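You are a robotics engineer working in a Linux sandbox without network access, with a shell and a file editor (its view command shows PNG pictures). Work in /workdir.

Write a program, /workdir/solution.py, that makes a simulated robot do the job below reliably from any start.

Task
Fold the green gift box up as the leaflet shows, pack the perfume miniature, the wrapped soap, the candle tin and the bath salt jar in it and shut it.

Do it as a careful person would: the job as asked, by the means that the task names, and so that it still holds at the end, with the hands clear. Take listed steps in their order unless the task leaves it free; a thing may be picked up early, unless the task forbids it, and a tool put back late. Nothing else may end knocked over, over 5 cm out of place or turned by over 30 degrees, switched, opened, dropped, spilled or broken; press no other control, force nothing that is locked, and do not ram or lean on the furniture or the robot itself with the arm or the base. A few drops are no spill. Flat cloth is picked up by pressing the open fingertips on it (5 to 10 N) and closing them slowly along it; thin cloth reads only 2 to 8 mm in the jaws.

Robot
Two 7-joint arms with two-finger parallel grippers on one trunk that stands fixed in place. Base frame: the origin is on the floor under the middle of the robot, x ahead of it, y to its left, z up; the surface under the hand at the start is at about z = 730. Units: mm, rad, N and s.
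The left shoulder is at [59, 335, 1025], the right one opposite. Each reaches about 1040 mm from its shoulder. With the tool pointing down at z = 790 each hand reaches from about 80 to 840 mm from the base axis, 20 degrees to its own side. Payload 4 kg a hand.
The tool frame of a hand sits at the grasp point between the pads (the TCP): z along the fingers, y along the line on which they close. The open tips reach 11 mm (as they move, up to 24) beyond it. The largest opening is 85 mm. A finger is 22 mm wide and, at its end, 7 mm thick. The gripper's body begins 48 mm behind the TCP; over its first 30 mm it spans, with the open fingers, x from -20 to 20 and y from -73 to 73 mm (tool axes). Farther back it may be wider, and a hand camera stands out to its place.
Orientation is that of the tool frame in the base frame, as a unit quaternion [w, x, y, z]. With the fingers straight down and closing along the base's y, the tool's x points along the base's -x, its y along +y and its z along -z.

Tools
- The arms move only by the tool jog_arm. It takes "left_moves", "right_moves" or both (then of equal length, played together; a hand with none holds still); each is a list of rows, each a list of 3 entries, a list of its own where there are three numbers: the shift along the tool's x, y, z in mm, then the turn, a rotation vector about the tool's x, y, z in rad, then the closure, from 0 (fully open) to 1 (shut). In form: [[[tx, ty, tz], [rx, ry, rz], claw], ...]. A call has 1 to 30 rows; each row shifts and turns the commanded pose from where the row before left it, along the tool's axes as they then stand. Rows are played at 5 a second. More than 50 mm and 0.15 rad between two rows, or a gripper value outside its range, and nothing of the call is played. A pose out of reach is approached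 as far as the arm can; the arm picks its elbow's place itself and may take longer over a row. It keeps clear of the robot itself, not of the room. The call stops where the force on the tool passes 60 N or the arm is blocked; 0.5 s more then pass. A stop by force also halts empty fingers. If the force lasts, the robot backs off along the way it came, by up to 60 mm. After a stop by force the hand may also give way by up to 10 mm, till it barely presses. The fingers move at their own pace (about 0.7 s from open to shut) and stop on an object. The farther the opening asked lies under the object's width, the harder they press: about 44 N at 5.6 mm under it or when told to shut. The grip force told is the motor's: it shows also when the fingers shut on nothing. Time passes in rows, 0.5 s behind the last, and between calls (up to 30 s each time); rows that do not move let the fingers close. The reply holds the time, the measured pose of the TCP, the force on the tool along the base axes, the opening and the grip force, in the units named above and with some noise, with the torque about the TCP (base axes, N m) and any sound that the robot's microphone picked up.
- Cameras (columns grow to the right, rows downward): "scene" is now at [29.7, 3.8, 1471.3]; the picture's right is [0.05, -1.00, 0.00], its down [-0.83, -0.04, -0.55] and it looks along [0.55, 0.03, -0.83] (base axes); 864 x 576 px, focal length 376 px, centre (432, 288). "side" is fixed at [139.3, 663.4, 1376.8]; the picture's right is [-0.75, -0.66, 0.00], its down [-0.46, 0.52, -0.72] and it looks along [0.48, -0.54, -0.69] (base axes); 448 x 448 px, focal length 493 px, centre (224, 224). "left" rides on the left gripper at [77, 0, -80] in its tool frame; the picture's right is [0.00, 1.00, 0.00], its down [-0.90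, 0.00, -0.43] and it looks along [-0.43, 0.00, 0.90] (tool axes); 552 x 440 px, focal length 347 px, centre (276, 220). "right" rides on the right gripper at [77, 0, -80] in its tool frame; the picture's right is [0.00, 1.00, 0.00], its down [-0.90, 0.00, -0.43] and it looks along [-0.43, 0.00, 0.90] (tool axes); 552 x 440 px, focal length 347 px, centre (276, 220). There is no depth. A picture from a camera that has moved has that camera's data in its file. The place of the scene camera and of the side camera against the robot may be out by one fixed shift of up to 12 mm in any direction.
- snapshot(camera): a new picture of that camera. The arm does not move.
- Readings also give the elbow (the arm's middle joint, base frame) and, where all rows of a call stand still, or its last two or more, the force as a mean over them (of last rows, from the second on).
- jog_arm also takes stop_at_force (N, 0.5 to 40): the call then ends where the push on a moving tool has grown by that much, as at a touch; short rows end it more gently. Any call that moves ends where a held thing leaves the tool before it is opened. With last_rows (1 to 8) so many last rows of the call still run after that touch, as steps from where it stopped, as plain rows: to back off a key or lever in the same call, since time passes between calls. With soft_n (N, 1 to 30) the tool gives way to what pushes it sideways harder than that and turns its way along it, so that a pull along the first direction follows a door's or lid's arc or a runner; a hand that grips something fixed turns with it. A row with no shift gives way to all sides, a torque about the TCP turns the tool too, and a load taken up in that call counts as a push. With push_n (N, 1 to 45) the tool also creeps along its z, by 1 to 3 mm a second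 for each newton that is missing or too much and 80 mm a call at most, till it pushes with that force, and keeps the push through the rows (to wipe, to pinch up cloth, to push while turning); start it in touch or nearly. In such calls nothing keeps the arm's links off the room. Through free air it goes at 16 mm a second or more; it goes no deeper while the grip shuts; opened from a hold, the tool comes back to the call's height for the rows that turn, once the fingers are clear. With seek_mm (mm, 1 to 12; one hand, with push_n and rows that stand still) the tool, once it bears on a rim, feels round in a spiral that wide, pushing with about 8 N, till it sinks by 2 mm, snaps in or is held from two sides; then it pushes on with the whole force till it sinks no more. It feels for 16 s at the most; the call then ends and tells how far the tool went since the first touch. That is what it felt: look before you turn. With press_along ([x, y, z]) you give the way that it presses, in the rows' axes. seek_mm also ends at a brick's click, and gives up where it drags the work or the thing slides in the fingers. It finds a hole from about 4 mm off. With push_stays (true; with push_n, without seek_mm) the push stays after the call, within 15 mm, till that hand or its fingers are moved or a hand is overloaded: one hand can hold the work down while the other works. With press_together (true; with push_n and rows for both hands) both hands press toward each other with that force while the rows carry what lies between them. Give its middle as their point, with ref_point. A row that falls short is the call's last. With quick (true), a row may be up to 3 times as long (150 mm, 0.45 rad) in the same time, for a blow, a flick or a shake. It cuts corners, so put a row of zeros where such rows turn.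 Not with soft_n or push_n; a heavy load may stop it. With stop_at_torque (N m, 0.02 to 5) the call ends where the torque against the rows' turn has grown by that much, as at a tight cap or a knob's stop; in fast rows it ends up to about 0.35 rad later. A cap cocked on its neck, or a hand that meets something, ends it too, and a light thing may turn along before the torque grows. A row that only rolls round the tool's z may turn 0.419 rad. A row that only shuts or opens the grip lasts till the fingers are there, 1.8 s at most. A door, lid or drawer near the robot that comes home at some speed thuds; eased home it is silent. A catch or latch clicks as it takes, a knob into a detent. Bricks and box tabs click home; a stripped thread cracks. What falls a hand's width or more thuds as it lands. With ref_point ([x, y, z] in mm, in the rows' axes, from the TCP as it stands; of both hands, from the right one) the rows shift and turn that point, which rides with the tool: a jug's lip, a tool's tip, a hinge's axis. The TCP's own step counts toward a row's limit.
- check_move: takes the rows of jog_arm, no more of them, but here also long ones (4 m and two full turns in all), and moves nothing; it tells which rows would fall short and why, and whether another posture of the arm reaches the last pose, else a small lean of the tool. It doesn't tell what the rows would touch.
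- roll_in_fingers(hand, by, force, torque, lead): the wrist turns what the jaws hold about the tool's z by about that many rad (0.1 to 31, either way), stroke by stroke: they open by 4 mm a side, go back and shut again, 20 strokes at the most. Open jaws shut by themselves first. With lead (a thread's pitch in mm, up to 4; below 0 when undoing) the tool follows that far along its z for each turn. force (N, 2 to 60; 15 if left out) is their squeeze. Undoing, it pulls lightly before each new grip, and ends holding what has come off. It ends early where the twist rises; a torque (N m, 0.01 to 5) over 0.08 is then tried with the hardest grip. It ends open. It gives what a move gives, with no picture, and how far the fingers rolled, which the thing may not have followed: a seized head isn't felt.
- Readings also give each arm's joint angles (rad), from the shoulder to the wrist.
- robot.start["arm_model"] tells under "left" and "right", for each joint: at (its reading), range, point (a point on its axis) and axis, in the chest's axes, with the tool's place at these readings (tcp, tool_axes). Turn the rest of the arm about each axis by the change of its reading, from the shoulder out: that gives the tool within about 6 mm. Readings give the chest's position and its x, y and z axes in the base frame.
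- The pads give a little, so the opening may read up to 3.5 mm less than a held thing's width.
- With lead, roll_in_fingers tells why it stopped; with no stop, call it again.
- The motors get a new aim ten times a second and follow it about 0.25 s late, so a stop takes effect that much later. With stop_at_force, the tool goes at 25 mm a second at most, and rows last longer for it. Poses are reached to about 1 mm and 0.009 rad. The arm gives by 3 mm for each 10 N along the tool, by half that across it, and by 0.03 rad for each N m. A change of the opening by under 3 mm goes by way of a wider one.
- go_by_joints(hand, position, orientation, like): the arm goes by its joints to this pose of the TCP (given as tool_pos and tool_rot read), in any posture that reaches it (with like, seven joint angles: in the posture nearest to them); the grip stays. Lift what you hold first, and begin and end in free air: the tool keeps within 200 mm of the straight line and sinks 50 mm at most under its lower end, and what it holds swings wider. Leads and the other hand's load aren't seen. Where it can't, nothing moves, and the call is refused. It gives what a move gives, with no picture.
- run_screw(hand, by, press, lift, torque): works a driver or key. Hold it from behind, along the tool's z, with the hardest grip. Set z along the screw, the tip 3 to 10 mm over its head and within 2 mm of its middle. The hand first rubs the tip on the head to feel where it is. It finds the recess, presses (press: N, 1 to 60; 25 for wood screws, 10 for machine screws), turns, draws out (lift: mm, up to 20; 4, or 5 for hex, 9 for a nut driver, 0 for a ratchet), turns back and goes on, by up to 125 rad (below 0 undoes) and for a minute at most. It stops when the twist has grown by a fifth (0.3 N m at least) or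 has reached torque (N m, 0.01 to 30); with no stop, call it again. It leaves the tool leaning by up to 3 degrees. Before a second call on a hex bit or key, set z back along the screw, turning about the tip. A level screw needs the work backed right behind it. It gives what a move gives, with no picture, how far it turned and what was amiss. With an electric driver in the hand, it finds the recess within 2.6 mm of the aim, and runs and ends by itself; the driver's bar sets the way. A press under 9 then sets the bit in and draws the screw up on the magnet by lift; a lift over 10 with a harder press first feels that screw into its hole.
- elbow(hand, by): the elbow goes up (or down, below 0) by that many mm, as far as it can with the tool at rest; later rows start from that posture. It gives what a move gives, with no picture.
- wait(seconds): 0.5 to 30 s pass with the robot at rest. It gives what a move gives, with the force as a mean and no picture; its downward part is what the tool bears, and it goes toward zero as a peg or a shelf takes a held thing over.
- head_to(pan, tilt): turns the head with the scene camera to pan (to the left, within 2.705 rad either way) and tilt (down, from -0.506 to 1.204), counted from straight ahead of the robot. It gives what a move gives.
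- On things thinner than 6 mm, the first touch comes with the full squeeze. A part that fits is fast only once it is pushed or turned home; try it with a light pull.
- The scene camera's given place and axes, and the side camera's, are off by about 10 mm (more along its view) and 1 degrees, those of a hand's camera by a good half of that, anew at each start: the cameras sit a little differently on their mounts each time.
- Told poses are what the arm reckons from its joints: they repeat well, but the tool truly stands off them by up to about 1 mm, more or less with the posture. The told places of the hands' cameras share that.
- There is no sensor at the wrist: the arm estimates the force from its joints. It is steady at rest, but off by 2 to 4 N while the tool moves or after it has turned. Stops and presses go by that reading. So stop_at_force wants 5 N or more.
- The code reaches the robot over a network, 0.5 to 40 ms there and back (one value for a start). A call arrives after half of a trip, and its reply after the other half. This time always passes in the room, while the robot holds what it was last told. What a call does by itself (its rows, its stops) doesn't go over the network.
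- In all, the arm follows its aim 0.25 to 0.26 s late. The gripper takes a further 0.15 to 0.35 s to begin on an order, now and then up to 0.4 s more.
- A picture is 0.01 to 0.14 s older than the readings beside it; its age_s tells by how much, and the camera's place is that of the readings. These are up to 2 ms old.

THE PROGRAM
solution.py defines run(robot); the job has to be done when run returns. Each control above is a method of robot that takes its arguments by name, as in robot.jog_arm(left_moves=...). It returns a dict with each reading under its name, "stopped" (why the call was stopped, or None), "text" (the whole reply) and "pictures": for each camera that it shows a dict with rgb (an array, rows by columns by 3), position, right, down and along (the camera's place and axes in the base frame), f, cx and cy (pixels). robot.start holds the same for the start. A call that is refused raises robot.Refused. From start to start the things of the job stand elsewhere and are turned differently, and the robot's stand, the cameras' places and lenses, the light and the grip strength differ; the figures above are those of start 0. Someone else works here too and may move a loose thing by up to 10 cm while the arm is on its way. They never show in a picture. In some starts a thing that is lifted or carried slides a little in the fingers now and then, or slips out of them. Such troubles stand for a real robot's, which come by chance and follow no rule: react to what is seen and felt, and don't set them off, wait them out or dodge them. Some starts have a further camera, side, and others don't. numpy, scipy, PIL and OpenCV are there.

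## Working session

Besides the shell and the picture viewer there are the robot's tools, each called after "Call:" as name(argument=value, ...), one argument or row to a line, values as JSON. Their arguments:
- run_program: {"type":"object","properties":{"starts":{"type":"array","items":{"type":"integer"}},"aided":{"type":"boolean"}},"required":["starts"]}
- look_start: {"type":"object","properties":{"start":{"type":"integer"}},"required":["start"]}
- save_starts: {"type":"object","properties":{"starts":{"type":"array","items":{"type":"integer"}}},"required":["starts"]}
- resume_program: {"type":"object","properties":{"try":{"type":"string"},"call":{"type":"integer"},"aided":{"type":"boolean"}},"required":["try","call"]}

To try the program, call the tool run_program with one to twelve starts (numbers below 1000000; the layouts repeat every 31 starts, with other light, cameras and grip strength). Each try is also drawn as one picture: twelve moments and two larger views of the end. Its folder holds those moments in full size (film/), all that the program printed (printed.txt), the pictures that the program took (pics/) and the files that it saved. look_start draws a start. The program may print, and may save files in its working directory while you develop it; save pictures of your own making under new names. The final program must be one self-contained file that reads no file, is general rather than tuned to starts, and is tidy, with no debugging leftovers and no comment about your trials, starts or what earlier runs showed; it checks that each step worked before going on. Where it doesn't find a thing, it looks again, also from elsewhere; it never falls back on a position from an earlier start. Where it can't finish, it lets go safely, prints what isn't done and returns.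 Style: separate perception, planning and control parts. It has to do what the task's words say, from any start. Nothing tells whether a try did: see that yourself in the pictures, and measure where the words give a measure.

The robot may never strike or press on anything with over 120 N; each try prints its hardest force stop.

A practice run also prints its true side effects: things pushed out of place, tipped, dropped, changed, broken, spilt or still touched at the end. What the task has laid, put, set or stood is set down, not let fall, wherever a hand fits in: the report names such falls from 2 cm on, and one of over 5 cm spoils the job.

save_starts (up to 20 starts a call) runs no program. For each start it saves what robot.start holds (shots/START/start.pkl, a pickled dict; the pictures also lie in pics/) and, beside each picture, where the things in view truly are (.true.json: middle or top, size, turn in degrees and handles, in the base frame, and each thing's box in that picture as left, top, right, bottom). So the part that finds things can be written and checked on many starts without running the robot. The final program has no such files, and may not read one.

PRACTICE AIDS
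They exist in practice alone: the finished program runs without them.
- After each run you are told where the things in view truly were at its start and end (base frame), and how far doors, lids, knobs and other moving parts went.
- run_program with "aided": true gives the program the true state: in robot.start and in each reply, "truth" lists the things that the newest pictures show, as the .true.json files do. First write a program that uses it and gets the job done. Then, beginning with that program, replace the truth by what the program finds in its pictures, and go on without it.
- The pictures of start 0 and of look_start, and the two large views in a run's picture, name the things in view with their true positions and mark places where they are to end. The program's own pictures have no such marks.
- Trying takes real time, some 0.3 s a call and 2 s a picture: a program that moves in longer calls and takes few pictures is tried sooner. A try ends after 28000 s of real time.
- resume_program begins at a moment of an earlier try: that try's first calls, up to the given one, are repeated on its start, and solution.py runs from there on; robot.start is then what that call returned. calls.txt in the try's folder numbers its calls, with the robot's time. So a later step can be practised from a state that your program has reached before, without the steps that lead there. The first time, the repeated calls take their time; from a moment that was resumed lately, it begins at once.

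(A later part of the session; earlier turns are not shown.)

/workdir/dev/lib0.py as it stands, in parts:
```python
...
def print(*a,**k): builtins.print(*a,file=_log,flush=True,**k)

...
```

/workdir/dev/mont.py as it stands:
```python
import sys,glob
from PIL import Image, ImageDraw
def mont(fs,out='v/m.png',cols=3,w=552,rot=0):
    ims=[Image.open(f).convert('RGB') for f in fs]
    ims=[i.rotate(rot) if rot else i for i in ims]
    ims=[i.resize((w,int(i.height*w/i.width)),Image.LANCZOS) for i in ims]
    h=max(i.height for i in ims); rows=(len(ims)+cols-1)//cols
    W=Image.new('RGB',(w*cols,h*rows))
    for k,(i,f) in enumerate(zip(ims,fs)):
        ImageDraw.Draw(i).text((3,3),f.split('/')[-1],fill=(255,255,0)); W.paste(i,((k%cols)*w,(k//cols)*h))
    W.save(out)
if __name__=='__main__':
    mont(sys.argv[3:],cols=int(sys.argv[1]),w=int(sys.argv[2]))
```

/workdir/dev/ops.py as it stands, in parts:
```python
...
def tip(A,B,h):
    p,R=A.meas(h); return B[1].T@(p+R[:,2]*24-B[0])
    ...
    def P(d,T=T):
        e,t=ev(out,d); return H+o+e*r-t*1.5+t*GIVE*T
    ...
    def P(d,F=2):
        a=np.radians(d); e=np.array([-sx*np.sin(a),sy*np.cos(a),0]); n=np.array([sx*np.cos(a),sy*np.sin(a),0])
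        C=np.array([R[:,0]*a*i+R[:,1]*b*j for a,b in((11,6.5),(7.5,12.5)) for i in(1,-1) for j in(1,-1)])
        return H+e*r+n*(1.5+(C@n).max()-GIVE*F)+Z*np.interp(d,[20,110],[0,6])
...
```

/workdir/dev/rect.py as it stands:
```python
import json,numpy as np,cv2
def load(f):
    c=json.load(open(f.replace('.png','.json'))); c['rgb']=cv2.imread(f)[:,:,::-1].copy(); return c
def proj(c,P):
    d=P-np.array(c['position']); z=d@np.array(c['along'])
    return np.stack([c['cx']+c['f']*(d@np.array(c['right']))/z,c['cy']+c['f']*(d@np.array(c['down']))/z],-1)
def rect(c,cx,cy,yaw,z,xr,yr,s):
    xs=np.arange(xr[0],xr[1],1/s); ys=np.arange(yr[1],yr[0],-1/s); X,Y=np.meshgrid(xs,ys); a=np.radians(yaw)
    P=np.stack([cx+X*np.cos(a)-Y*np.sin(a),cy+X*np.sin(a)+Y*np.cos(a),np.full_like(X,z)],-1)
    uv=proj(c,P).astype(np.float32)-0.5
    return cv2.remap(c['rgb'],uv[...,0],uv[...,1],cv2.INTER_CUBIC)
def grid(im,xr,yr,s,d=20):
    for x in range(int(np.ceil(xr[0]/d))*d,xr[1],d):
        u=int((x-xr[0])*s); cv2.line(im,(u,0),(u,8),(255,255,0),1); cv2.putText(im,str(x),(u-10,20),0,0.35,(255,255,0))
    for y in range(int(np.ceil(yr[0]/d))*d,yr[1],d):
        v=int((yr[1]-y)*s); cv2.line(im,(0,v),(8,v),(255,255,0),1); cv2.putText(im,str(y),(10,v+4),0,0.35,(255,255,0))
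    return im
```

View /workdir/runs/042_start13/film.png

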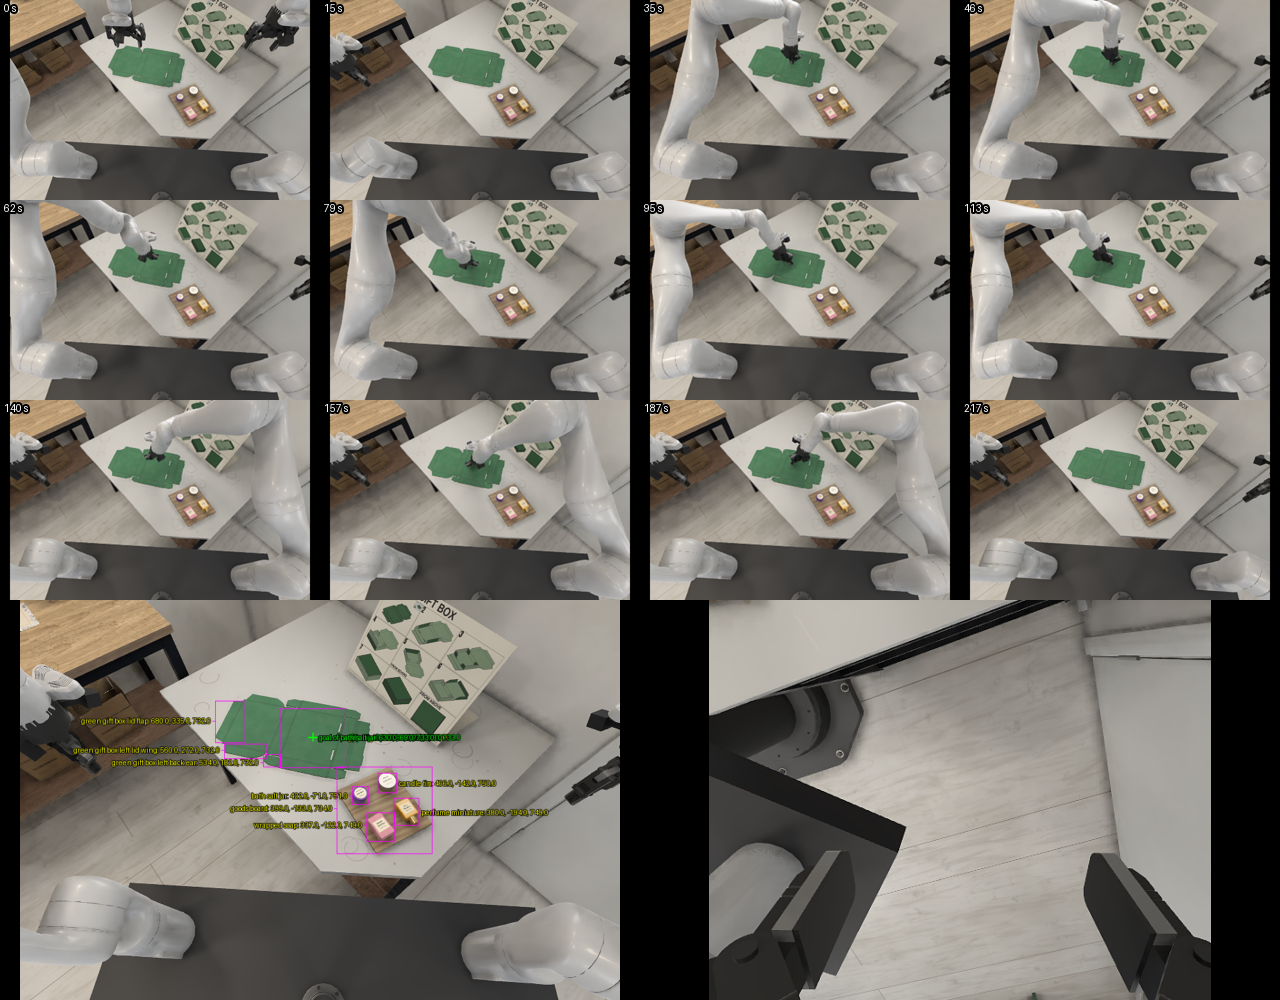

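```bash
cd /workdir; cat > dev/fitc.py <<'E'
import pickle,numpy as np,sys
sys.path.insert(0,'dev'); from kin import *
np.set_printoptions(suppress=True,precision=2,linewidth=200)
from scipy.optimize import nnls
X=[];Y=[];I=[]
for s in(13,21,1):
    D=pickle.load(open(f'runs/042_start{s}/rec.pkl','rb')); K={h:Kin(D['start'],h) for h in('left','right')}
    for r in D['rec']:
        if r['tag'] not in('z','lat') or r['F'][2]<7: continue
        k=K[r['h']]; x,Q,P,A=k.fk(np.array(r['q'])); tip=x+Q[:,2]*24
        J=np.cross(A,tip-P).T  # mm/rad
        t=lambda x:x[0]+x[1][:,2]*24
        d=t(r['meas'])-t(r['cmd']); tau=J.T@r['F']/1000
        X.append(J*tau); Y.append(d); I.append((s,r['h'],np.linalg.norm(x-r['meas'][0]),r['F']))
X=np.array(X);Y=np.array(Y)
c,res=nnls(X.reshape(-1,7),Y.ravel()); print(c*1000,1/np.maximum(c,1e-9)); E=Y-X@c; print(E.std(0),np.abs(E).max(0),len(Y)); print('fk err',max(i[2] for i in I))
for G in([[0,1,2,3],[4,5,6]],):
    X2=np.stack([X[:,:,g].sum(2) for g in G],-1); c,res=nnls(X2.reshape(-1,len(G)),Y.ravel()); print(1/c,(Y-X2@c).std(0))
for i in range(0,len(Y),7): print(I[i][:2],I[i][3],Y[i],E[i])
print(D['start']['arm_model']['left']); print(D['start']['arm_model']['right'])
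E
python3 dev/fitc.py
```

```text
[1.1  1.84 1.05 0.   0.87 1.73 0.  ] [9.07e+02 5.43e+02 9.56e+02 1.00e+09 1.15e+03 5.77e+02 1.00e+09]
[3.39 3.1  2.84] [ 9.74  7.61 10.14] 158
fk err 1.8007805836101691
[706.53    inf] [3.88 3.84 2.89]
(13, 'left') [-2.4 -1.  11.3] [0.51 0.25 6.8 ] [-1.92  2.84 -0.9 ]
(13, 'left') [-2.1  8.3 39.4] [ 8.89  5.86 27.86] [-4.06  4.66  0.41]
(13, 'left') [10.4 -1.6 33.5] [16.14 -1.59 27.88] [ 3.18  3.73 -1.24]
(13, 'left') [-6.   0.3 26. ] [ 0.58  0.69 15.06] [-4.63  4.92  0.25]
(13, 'left') [-1.  -0.7 39.5] [ 6.98 -0.41 25.37] [-3.84  5.62  0.53]
(13, 'right') [-5.4 -1.3  8. ] [1.6  1.12 4.76] [ 1.8  -1.66 -0.75]
(13, 'right') [-6.  -5.  38.2] [11.85  3.42 33.02] [ 1.59 -4.31  1.17]
(21, 'left') [ 2.2 -8.3 33.4] [  6.24 -14.97  31.87] [-3.05 -2.37  0.85]
(21, 'left') [-11.2   5.2  41.1] [  1.03 -10.67  31.9 ] [-8.71 -0.21  0.56]
(21, 'left') [-6.1  6.5 24.1] [ 1.41  0.04 15.67] [-4.23  2.47  0.45]
(21, 'left') [-3.4  0.9 39.5] [ 7.49 -6.51 30.17] [-2.61  2.27  1.42]
(21, 'right') [-4.9 -7.5 38.5] [ 9.75  0.17 30.41] [-1.36 -1.26  4.62]
(21, 'right') [-11.7  -2.9  41.2] [ 3.6   7.95 29.46] [-6.77 -1.4   2.02]
(21, 'right') [-8.5 -3.7 16.3] [-2.92  1.16  9.25] [-4.5  -0.67  1.84]
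(21, 'right') [ 1.7 10.6 36. ] [ 7.51 12.14 28.28] [-0.96 -0.18  3.76]
(1, 'left') [-0.9  0.7 39.2] [11.79 -1.5  18.41] [3.43 0.3  5.94]
(1, 'left') [-0.7  0.5 40.7] [12.21 -1.85 19.33] [1.38 2.88 4.78]
(1, 'left') [-7.4  1.9  7.7] [2.81 2.26 2.91] [3.67 2.19 2.52]
(1, 'left') [ -0.3 -12.7  38.2] [11.06 -7.68 18.06] [5.59 0.36 9.02]
(1, 'right') [ 8.   3.3 34.3] [ 9.65 11.08 30.72] [-2.51  0.99 -1.15]
(1, 'right') [-3.7 -5.9 22.6] [ 1.05  2.08 17.55] [-3.46 -4.    0.63]
(1, 'right') [-0.6 -0.5 35.3] [ 6.4   9.67 31.32] [-0.75 -3.17  0.37]
(1, 'right') [-2.5 -1.7 38. ] [ 6.02  9.43 30.61] [-0.86 -2.77  2.16]
{'at': [-0.2337, 0.34872, -0.6079, 1.42, 0.19844, 1.43379, 2.76844], 'range': [[-3.05433, 3.05433], [-2.19911, 2.19911], [-3.05433, 3.05433], [0.03491, 2.53073], [-3.05433, 3.05433], [-2.04204, 2.04204], [-3.05433, 3.05433]], 'point': [[60.0, 330.0, -128.4], [58.8, 335.2, 0.0], [127.2, 358.1, 197.7], [195.0, 368.8, 396.7], [385.2, 287.7, 369.6], [482.9, 249.4, 355.1], [482.9, 249.2, 187.7]], 'axis': [[0.0, 0.0, -1.0], [-0.2315, 0.9728, 0.0], [0.3324, 0.0791, 0.9398], [0.3321, 0.9228, -0.1951], [0.9227, -0.3608, -0.1361], [0.3642, 0.9313, 0.0001], [0.0005, -0.0001, -1.0]], 'slides': [False, False, False, False, False, False, False], 'tcp': [483.0, 249.2, 45.6], 'tool_axes': [[-1.0, -0.0004, -0.0005], [-0.0004, 1.0, -0.0001], [0.0005, -0.0001, -1.0]]}
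{'at': [-0.37036, 0.76166, -1.01055, 1.33012, 0.63705, 1.38405, 2.51903], 'range': [[-3.05433, 3.05433], [-2.19911, 2.19911], [-3.05433, 3.05433], [0.03491, 2.53073], [-3.05433, 3.05433], [-2.04204, 2.04204], [-3.05433, 3.05433]], 'point': [[60.0, -330.0, -128.4], [58.1, -335.0, 0.0], [191.1, -393.5, 152.2], [324.0, -441.5, 308.2], [488.2, -317.7, 273.7], [572.8, -256.9, 254.2], [573.0, -256.6, 86.7]], 'axis': [[0.0, 0.0, 1.0], [0.362, 0.9322, 0.0], [-0.6433, 0.2498, -0.7237], [-0.3791, 0.7173, 0.5846], [-0.7993, -0.5721, 0.1837], [-0.582, 0.8132, 0.0], [-0.0017, -0.0012, 1.0]], 'slides': [False, False, False, False, False, False, False], 'tcp': [573.2, -256.4, -55.3], 'tool_axes': [[-1.0, 0.0014, -0.0017], [0.0014, 1.0, 0.0012], [0.0017, 0.0012, -1.0]]}/workdir/dev/fitc.py:18: RuntimeWarning: divide by zero encountered in divide
  X2=np.stack([X[:,:,g].sum(2) for g in G],-1); c,res=nnls(X2.reshape(-1,len(G)),Y.ravel()); print(1/c,(Y-X2@c).std(0))
```

```bash
cd /workdir; cat > dev/fitc.py <<'E'
import pickle,numpy as np,sys
sys.path.insert(0,'dev'); from kin import *
np.set_printoptions(suppress=True,precision=2,linewidth=200)
from scipy.optimize import nnls,least_squares
S=[]
for s in(13,21,1):
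    D=pickle.load(open(f'runs/042_start{s}/rec.pkl','rb')); K={h:Kin(D['start'],h) for h in('left','right')}
    for r in D['rec']:
        if r['tag'] not in('z','lat') or r['F'][2]<7: continue
        k=K[r['h']]; x,Q,P,A=k.fk(np.array(r['q'])); tip=x+Q[:,2]*24
        t=lambda x:x[0]+x[1][:,2]*24
        S.append(dict(J=np.cross(A,tip-P).T,A=A.T,Q=Q,d=t(r['meas'])-t(r['cmd']),w=Rot.from_matrix(r['meas'][1]@r['cmd'][1].T).as_rotvec(),F=r['F'],id=(s,r['h']),q=r['q']))
def C(p,s): return s['J']@np.diag(p[:7]/1e6)@s['J'].T+s['Q']@np.diag([p[8],p[8],p[7]])@s['Q'].T
def res(p): return np.concatenate([np.linalg.solve(C(p,s),s['d'])-s['F'] for s in S])
r=least_squares(res,[1,1,1,1,1,1,1,.3,.15],bounds=(1e-4,100)); print(r.x,r.fun.reshape(-1,3).std(0),r.fun.reshape(-1,3).mean(0))
# rotation part
X=np.array([s['A']*(s['J'].T@s['F']/1e6) for s in S]); W=np.array([s['w'] for s in S]); c,_=nnls(X.reshape(-1,7),W.ravel()); print(c,np.degrees(W.std(0)),np.degrees((W-X@c).std(0)))
for s in S[::8]: print(s['id'],s['F'],s['d'],C(r.x,s)@s['F']-s['d'],np.diag(C(r.x,s)))
E
python3 dev/fitc.py
```

```text
[2.57 1.01 0.84 1.03 7.41 3.82 0.   0.3  0.01] [3.49 2.45 2.32] [ 0.37  0.25 -0.48]
[   0.79    0.78    1.07    1.05    2.81    2.47 2732.81] [1.04 0.81 0.25] [0.3  0.37 0.21]
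(13, 'left') [-2.4 -1.  11.3] [0.51 0.25 6.8 ] [-0.02 -4.29  1.32] [0.98 1.72 0.77]
(13, 'left') [-1.1  0.3 37.7] [ 8.89 -1.08 27.85] [ 1.42 -3.08  1.  ] [0.98 1.71 0.78]
(13, 'left') [ 2.2 -6.  36.7] [ 9.2  -8.61 27.8 ] [-0.16 -8.49  2.59] [0.63 1.65 0.78]
(13, 'left') [ 9.1 -3.4 35.4] [13.97 -0.23 25.59] [ 1.67 -5.61  2.96] [0.96 1.49 0.73]
(13, 'right') [-13.3  -4.4  39.2] [ 5.54  7.62 37.48] [-3.19  3.74 -3.64] [1.1  1.44 1.02]
(13, 'right') [-2.7 -0.6 36.6] [12.33  4.62 33.15] [-3.29  3.21 -0.41] [1.31 1.43 0.92]
(21, 'left') [-0.8  1.2 37.8] [ 6.29 -8.45 31.76] [4.25 3.17 0.06] [1.24 1.64 0.85]
(21, 'left') [-11.2   5.2  41.1] [  1.03 -10.67  31.9 ] [ 2.17  1.89 -0.04] [0.86 1.56 0.88]
(21, 'left') [-2.7  1.7 38.4] [ 7.59 -6.4  30.07] [-0.05  0.22 -0.16] [1.2  1.38 0.8 ]
(21, 'right') [-11.   -4.1  18.6] [-1.18  2.05 12.5 ] [-2.86 -0.94 -1.81] [1.03 1.66 0.78]
(21, 'right') [-7.8 -1.6 10.3] [-2.14  2.    5.74] [-0.34 -0.03 -0.07] [0.74 1.49 0.81]
(21, 'right') [-2.2  5.8 36.2] [ 7.82 14.8  29.68] [-0.33  3.63  0.49] [0.74 1.48 0.81]
(21, 'right') [-1.3  0.8 37.6] [ 7.6   5.06 28.12] [ 0.66  1.43 -1.43] [1.05 1.36 0.72]
(1, 'left') [ 9.1  0.2 35.8] [18.96 -1.5  18.52] [-3.81 -1.23  1.33] [0.83 0.93 0.5 ]
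(1, 'left') [-0.7  0.5 40.7] [12.21 -1.85 19.33] [-2.86 -1.6   1.88] [0.83 1.01 0.53]
(1, 'left') [-9.5  3.4 21.4] [2.95 2.18 8.35] [-7.38 -0.81 -0.92] [0.89 0.84 0.42]
(1, 'left') [-2.1 -0.8 41.8] [10.96 -0.44 18.02] [-5.98 -0.55 -0.97] [0.89 0.83 0.42]
(1, 'right') [ 1.2 11.2 31.6] [ 2.7  18.08 30.82] [-1.29  3.28 -0.45] [1.66 1.19 0.85]
(1, 'right') [ 1.1 -2.  37.4] [ 6.54  9.52 31.11] [1.74 1.65 1.7 ] [1.19 1.2  0.89]
(1, 'right') [-10.7  -5.3  42.5] [-0.95  9.41 30.44] [-0.65  1.32 -0.08] [1.44 0.99 0.82]
```

```bash
cd /workdir; cat > dev/fitc.py <<'E'
import pickle,numpy as np,sys
sys.path.insert(0,'dev'); from kin import *
np.set_printoptions(suppress=True,precision=2,linewidth=200)
from scipy.optimize import nnls,least_squares
G=[]
for s in(13,21,1):
    D=pickle.load(open(f'runs/042_start{s}/rec.pkl','rb')); K={h:Kin(D['start'],h) for h in('left','right')}
    for r in D['rec']:
        if r['tag']=='view': continue
        k=K[r['h']]; x,Q,P,A=k.fk(np.array(r['q'])); tip=x+Q[:,2]*24
        t=lambda x:x[0]+x[1][:,2]*24
        e=dict(J=np.cross(A,tip-P).T,A=A.T,Q=Q,d=t(r['meas'])-t(r['cmd']),w=Rot.from_matrix(r['meas'][1]@r['cmd'][1].T).as_rotvec(),F=r['F'],id=(s,r['h']),q=r['q'])
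        if r['tag']=='free':
            if tip[2]<770: G.append([e])
        elif r['F'][2]>7: G[-1].append(e)
def C(p,s): return s['J']@np.diag(np.array([p[0]]*4+[p[1]]*3)/1e6)@s['J'].T+s['Q']@np.diag([p[3],p[3],p[2]])@s['Q'].T
def res(p,g=None):
    out=[]
    for g in G:
        e=np.array([np.linalg.solve(C(p,s),s['d'])-s['F'] for s in g]); out.append(e-e.mean(0))
    return np.concatenate(out).ravel()
r=least_squares(res,[1,2.5,.3,.15],bounds=(1e-4,100)); print(r.x,r.fun.reshape(-1,3).std(0))
print(res([1,2.5,.3,.15]).reshape(-1,3).std(0))
for g in G[::3]:
    print(g[0]['id'],C(r.x,g[1]).ravel())
    for s in g: print('   ',s['F'],s['d'],np.linalg.solve(C(r.x,s),s['d'])-s['F'])
E
python3 dev/fitc.py
```

```text
[0.98 1.29 0.32 0.23] [0.79 0.82 1.06]
[1.   0.98 1.11]
(13, 'left') [ 0.74  0.14  0.28  0.14  0.97 -0.11  0.28 -0.11  0.78]
    [ 1.1 -3.   2.5] [-0.04  0.26  0.6 ] [-1.61  3.46 -1.49]
    [-2.4 -1.  11.3] [0.51 0.25 6.8 ] [-1.07  2.95 -1.08]
    [-5.7  0.5 19.8] [ 1.07 -0.01 12.6 ] [-0.38  2.58 -1.09]
    [-2.1  0.9 38.5] [ 8.54 -0.92 27.85] [-1.16  3.08 -1.21]
    [-12.4   3.1  41.7] [ 1.85 -1.07 27.85] [-1.58  2.73 -0.37]
    [10.2 -2.6 35.5] [15.91 -1.01 28.07] [-1.77  4.4  -2.51]
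    [-2.1 -0.5 39.4] [ 8.94 -0.99 27.86] [-0.49  4.29 -2.41]
    [-1.1 -8.1 37.8] [ 8.82 -8.03 27.96] [ 0.35  4.24 -2.47]
    [-2.1  8.3 39.4] [ 8.89  5.86 27.86] [-2.63  2.99 -0.51]
    [-1.1  0.3 37.7] [ 8.89 -1.08 27.85] [-1.55  3.38 -0.68]
(13, 'right') [ 0.87 -0.22  0.33 -0.22  1.01  0.25  0.33  0.25  1.  ]
    [-1.9  2.2 -0.8] [0.86 0.06 1.31] [ 2.42 -2.32  1.98]
    [-5.1 -1.  11.6] [ 2.26  1.76 11.93] [ 1.84 -1.39  2.04]
    [-8.1 -3.9 19.4] [ 2.4   1.98 17.86] [ 1.41 -0.95  1.93]
    [-3.4 -2.3 35.6] [12.35  7.5  37.65] [ 1.96 -0.38  3.12]
    [-13.3  -4.4  39.2] [ 5.54  7.62 37.48] [ 1.62 -1.35  3.59]
    [-10.4 -12.5  45.5] [10.97 -0.32 37.14] [ 3.34 -0.2  -3.12]
    [-8.6 -5.4 40.3] [10.    5.48 36.73] [ 3.17 -0.55 -0.69]
(21, 'left') [ 0.8   0.21  0.28  0.21  1.03 -0.23  0.28 -0.23  0.89]
    [ 1.6  2.7 -0.3] [-0.69 -0.08 -1.22] [-1.91 -3.01 -1.06]
    [-2.   3.2  7.5] [ 0.01 -0.65  5.72] [-1.28 -1.35  0.46]
    [-4.9  5.5 16.4] [ 0.12 -0.83 11.49] [-1.77 -1.3  -0.27]
    [-7.8  8.8 25.1] [ 0.86 -1.34 17.51] [-1.26 -2.78 -0.94]
    [-0.2  2.2 37.1] [  7.92 -10.69  32.08] [-2.36 -3.65 -0.71]
    [-11.2   5.2  41.1] [  1.03 -10.67  31.9 ] [-2.32 -3.49 -0.61]
    [ 9.2 -0.7 32.5] [ 14.96 -10.59  32.03] [-0.27 -3.96 -0.7 ]
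    [-2.2  2.2 36.8] [  7.97 -10.58  31.85] [-0.15 -3.69 -0.84]
    [-4.8  9.8 43. ] [ 7.76 -3.05 31.52] [-1.26 -2.65 -3.95]
    [-1.6  2.5 39.9] [  7.65 -10.05  31.63] [-1.38 -3.21 -3.92]
(21, 'right') [ 0.75 -0.11  0.3  -0.11  1.03  0.19  0.3   0.19  0.81]
    [-4.1 -1.4  1.2] [-3.01  0.68 -0.02] [-0.66  1.24  0.55]
    [-7.8 -1.6 10.3] [-2.14  2.    5.74] [ 0.97  1.02 -0.59]
    [-11.   -4.1  18.9] [-1.68  2.09 11.6 ] [ 0.99  1.63 -0.4 ]
    [-12.7  -6.3  27.9] [-1.55  2.26 17.43] [-1.02  1.94 -0.45]
    [-1.6 -0.9 36.7] [10.36  7.78 29.81] [0.77 1.44 0.01]
    [-11.7  -2.9  41.2] [ 3.6   7.95 29.46] [-0.04  1.75 -0.55]
    [ 7.   0.2 33.5] [14.84  7.57 29.85] [-0.45  1.37  0.47]
    [-4.1 -0.1 37.2] [ 7.92  7.78 29.59] [-0.61 -0.02  0.92]
    [-6.3 -8.  40. ] [ 7.92  0.8  29.46] [-0.37  0.54  0.52]
    [-2.2  5.8 36.2] [ 7.82 14.8  29.68] [-0.7   1.54 -0.38]
    [-3.6 -1.6 38.5] [ 7.88  7.78 29.56] [-1.18  1.48 -0.39]
(1, 'left') [ 0.76 -0.05  0.21 -0.05  0.74 -0.08  0.21 -0.08  0.52]
    [-4.9  1.5  0.5] [ 1.33  1.58 -0.97] [ 7.49  0.58 -3.05]
    [-8.5  2.  16.4] [2.32 1.23 5.69] [ 8.7   0.89 -5.21]
    [-11.    3.   28.7] [ 2.43  1.17 11.55] [ 8.01  0.92 -4.92]
    [-13.8   3.9  43. ] [ 2.43  1.17 17.41] [ 7.47  1.11 -6.55]
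    [-0.7  0.5 40.7] [12.21 -1.85 19.33] [ 7.64  0.88 -6.29]
    [-11.2  -0.7  44.5] [ 5.36 -1.96 19.13] [ 8.09  1.75 -6.66]
    [ 7.5  0.9 36.7] [18.89 -2.12 19.18] [ 9.45  0.17 -6.41]
    [-2.1  0.2 40.3] [11.97 -2.19 19.01] [ 8.83  0.66 -6.54]
    [ -2.2 -10.4  38.4] [11.89 -9.18 19.09] [ 8.66  1.46 -5.87]
    [-0.8 10.5 39.1] [11.95  4.83 18.93] [ 7.86  0.14 -4.1 ]
    [-2.3 -0.2 37.5] [11.88 -2.14 19.  ] [ 8.88  1.12 -3.66]
(1, 'right') [ 0.94 -0.21  0.2  -0.21  0.89  0.32  0.2   0.32  0.89]
    [ 1.8 -0.5  0.7] [-0.11  0.91  1.83] [-2.32  0.64  1.41]
    [-0.2 -1.1  8.3] [0.86 1.66 5.77] [-0.53  0.26 -1.35]
    [-0.8 -4.2 14.4] [ 0.99  1.91 11.6 ] [-2.28  0.07  0.81]
    [-3.7 -5.9 22.6] [ 1.05  2.08 17.55] [-1.91 -1.76  1.11]
    [-1.4 -3.9 37.2] [ 6.45  9.49 31.06] [ 0.08  1.03 -1.16]
    [-6.4 -5.7 39.5] [-0.47  9.51 31.  ] [-3.69 -0.4  -0.41]
    [ 8.9 -0.3 35.1] [13.54  9.5  31.22] [-1.18  0.73 -2.01]
    [ 1.1 -2.  37.4] [ 6.54  9.52 31.11] [-2.33 -0.83 -1.34]
    [ -1.9 -12.3  40.5] [ 6.64  2.72 30.94] [-2.38 -0.3  -0.37]
    [ 3.8  7.8 32.5] [ 6.38 16.67 31.46] [-1.96 -0.47 -0.45]
    [-0.6 -0.5 35.3] [ 6.4   9.67 31.32] [-0.81 -2.33  1.02]
```

```bash
cd /workdir; ls runs/042_start13/pics runs/042_start1/pics | grep png | tr '\n' ' '; python3 dev/mont.py 3 552 $(ls runs/042_start13/pics/*left.png | tail -3) $(ls runs/042_start13/pics/*right.png | tail -3) $(ls runs/042_start1/pics/*right.png | tail -2) $(ls runs/042_start21/pics/*right.png | tail -1); python3 - <<'E'
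import pickle,numpy as np
np.set_printoptions(suppress=True,precision=2,linewidth=200)
Q=[];P=[];H=[]
for s in range(31):
    d=pickle.load(open(f'/workdir/shots/{s}/start.pkl','rb')); Q.append(d['left_joint angles']+d['right_joint angles']); P.append(d['left_tool_pos']+d['right_tool_pos']+d['chest position']+d['head pan, tilt']+[d['pictures'][c]['f'] for c in('scene','left','right')])
print(np.min(Q,0),np.max(Q,0),sep='\n'); print(np.min(P,0),np.max(P,0),sep='\n')
E
```

```text
000_left.png 000_right.png 000_scene.png 000_side.png 007_scene.png 010_left.png 014_left.png 018_left.png 119_right.png 123_right.png 126_right.png 220_right.png 224_right.png 000_left.png 000_right.png 000_scene.png 000_side.png 007_scene.png 010_left.png 014_left.png 018_left.png 119_right.png 123_right.png 126_right.png 191_right.png 194_right.png [-0.54  0.25 -1.28  1.18  0.03  1.19  2.22 -0.99  0.16 -1.59  1.33 -0.5   1.2  -2.62]
[ 0.76  0.86 -0.07  1.59  0.82  1.48  2.77  0.75  0.84  1.32  1.81  0.82  1.55  2.6 ]
[ 375.      0.9   964.3   378.5  -548.4   965.7    -0.2    -0.2  1024.6    -0.3     0.84  322.    346.8   346.8 ]
[ 561.1   320.3  1070.4   573.4  -137.4  1071.4     0.3     0.2  1025.      0.27    1.09  449.2   346.8   346.8 ]
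```

View /workdir/v/m.png

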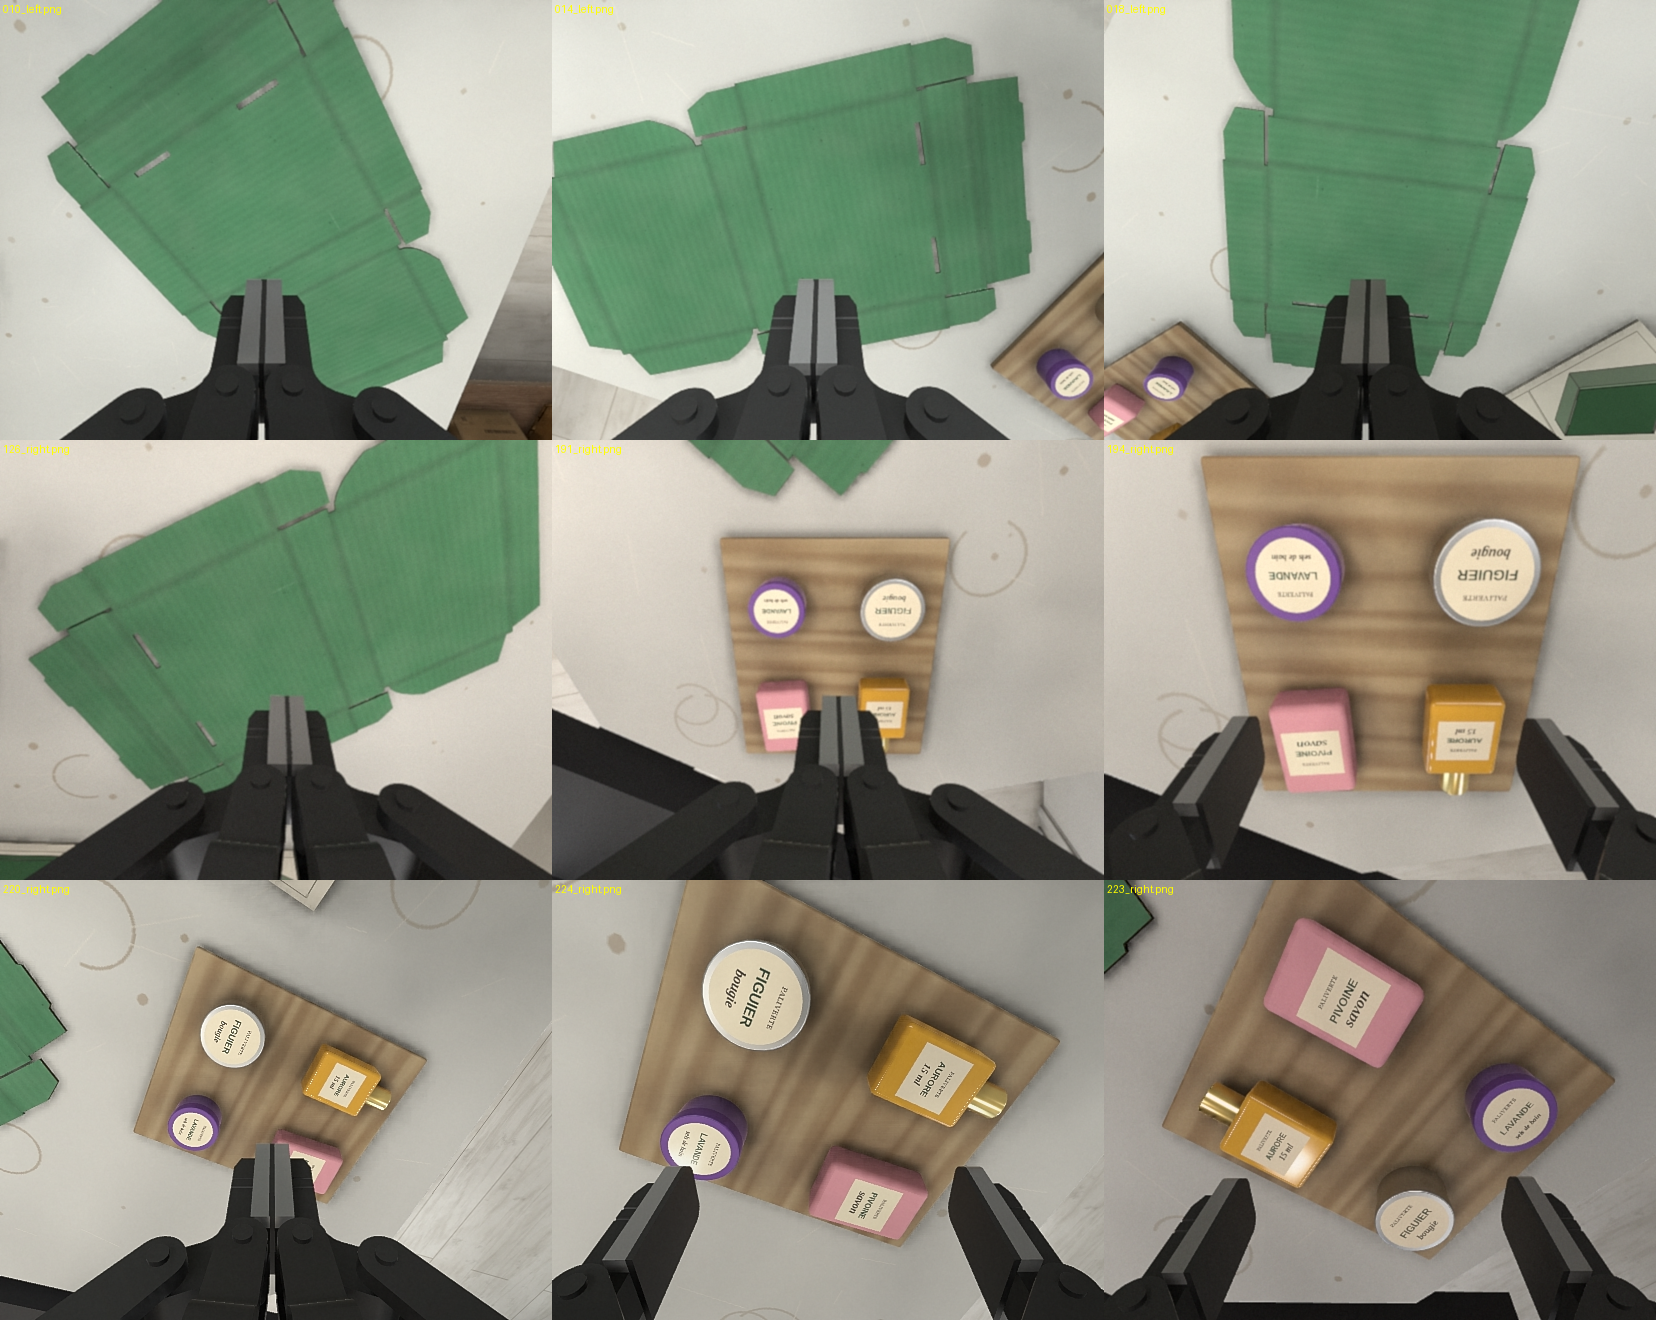

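```bash
mkdir -p /workdir/src; cd /workdir; cat > src/p0_head.py <<'E'
"""Fold the green gift box, pack the four goods in it and shut it.

Parts: model (the card blank and the goods), perception (cameras), planning (reach, clearance,
where to put the box and the hands), control (arm motions) and the job (steps and their checks).
Units are mm, N and degrees unless a name says otherwise.
"""
import itertools

import cv2
import numpy as np
from scipy.optimize import least_squares
from scipy.spatial.transform import Rotation

TABLE_Z = 730.0
HANDS = ("left", "right")
UP = np.array([0.0, 0.0, 1.0])


class Trouble(Exception):
    """A step did not go as it should."""


def vec(*values):
    return np.array(values, float)


def unit(v):
    v = np.asarray(v, float)
    return v / np.maximum(np.linalg.norm(v, axis=-1, keepdims=True), 1e-9)


def turn(axis, degrees):
    return Rotation.from_rotvec(unit(axis) * np.radians(degrees)).as_matrix()


def heading(degrees):
    """Level unit vector at an angle from the x axis."""
    a = np.radians(degrees)
    return np.stack([np.cos(a), np.sin(a), np.zeros_like(a)], -1)


def bearing(v):
    v = np.asarray(v, float)
    return np.degrees(np.arctan2(v[..., 1], v[..., 0]))


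def wrap(degrees, period=360.0):
    return (degrees + period / 2) % period - period / 2


def other(hand):
    return "right" if hand == "left" else "left"


def frame(pose):
    """Origin on the table and axes of a pose (x, y, yaw), or of an array of poses."""
    pose = np.asarray(pose, float)
    x, y = heading(pose[..., 2]), heading(pose[..., 2] + 90)
    origin = np.concatenate([pose[..., :2], np.full(pose.shape[:-1] + (1,), TABLE_Z)], -1)
    return origin, np.stack([x, y, np.broadcast_to(UP, x.shape)], -1)


def to_base(pose, points):
    origin, axes = frame(pose)
    return origin + np.asarray(points, float) @ axes.T


def to_local(pose, points):
    origin, axes = frame(pose)
    return (np.asarray(points, float) - origin) @ axes


E
cat > src/p1_model.py <<'E'
# ======================================================================================
# Model. Box frame: origin on the table under the floor's middle, +y toward the lid.
# ======================================================================================

CARD = 3.0


def _mirrored(half):
    return list(half) + [(-x, y) for x, y in reversed(half)]


def _panels():
    """name: (parent, point on the hinge, way from the hinge into the panel, flat outline)"""
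    panels = {
        "floor": (None, None, None, _mirrored([(96.5, -76.5), (96.5, 76.5)])),
        "front wall": ("floor", (0, -76.5), (0, -1), _mirrored([(98, -114.5), (98, -76.5)])),
        "wall top": ("front wall", (0, -114.5), (0, -1), _mirrored([(98, -121.5), (98, -114.5)])),
        "inner wall": ("wall top", (0, -121.5), (0, -1), _mirrored(
            [(36, -158), (37, -161), (71, -161), (72, -158), (91, -158), (94, -121.5)])),
        "back wall": ("floor", (0, 76.5), (0, 1), _mirrored([(96.5, 76.5), (96.5, 114.5)])),
        "lid": ("back wall", (0, 114.5), (0, 1), _mirrored([(92, 114.5), (92, 257.7)])),
        "flap": ("lid", (0, 257.7), (0, 1), _mirrored([(87, 257.7), (76, 288)])),
    }
    for name, s in (("left", -1), ("right", 1)):
        def sided(outline):
            return [(s * x, y) for x, y in outline]
        panels[name + " side"] = ("floor", (s * 96.5, 0), (s, 0), sided(
            [(96.5, -73.3), (135, -73.3), (135, 73.3), (96.5, 73.3)]))
        panels[name + " front ear"] = (name + " side", (0, -73.3), (0, -1), sided(
            [(99.3, -73.3), (99.3, -122), (123, -122), (133.5, -102), (133.5, -73.3)]))
        panels[name + " back ear"] = (name + " side", (0, 73.3), (0, 1), sided(
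            [(99.3, 73.3), (133.5, 73.3), (133.5, 99), (123, 119), (99.3, 119)]))
        panels[name + " wing"] = ("lid", (s * 92, 0), (s, 0), sided(
            [(92, 121), (104, 125), (114, 135), (122, 153), (122, 239), (92, 250)]))
    return panels


PANELS = _panels()


def panel_frames(angles):
    """For each panel the turn and shift that take flat points (z from mid-card) to the box frame."""
    frames = {}
    for name, (parent, hinge, way, _) in PANELS.items():
        if parent is None:
            frames[name] = np.eye(3), UP * CARD / 2
            continue
        rot, shift = frames[parent]
        fold = turn(np.cross(vec(*way, 0), UP), angles.get(name, 0.0))
        hinge = vec(*hinge, 0)
        frames[name] = rot @ fold, shift + rot @ (hinge - fold @ hinge)
    return frames


E
cat > dev/mosaic.py <<'E'
import sys,glob,json; sys.path.insert(0,'dev')
from rect import *
exec(open('src/p0_head.py').read()+open('src/p1_model.py').read())
print(sorted(glob.glob('runs/003_start6/pics/*.png')))
E
python3 dev/mosaic.py; python3 dev/mont.py 4 400 $(ls runs/003_start6/pics/*.png | tail -8)
```

```text
['runs/003_start6/pics/000_left.png', 'runs/003_start6/pics/000_right.png', 'runs/003_start6/pics/000_scene.png', 'runs/003_start6/pics/000_side.png', 'runs/003_start6/pics/003_left.png', 'runs/003_start6/pics/005_left.png', 'runs/003_start6/pics/008_left.png', 'runs/003_start6/pics/010_left.png', 'runs/003_start6/pics/012_left.png', 'runs/003_start6/pics/015_left.png', 'runs/003_start6/pics/017_left.png', 'runs/003_start6/pics/019_left.png']
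```

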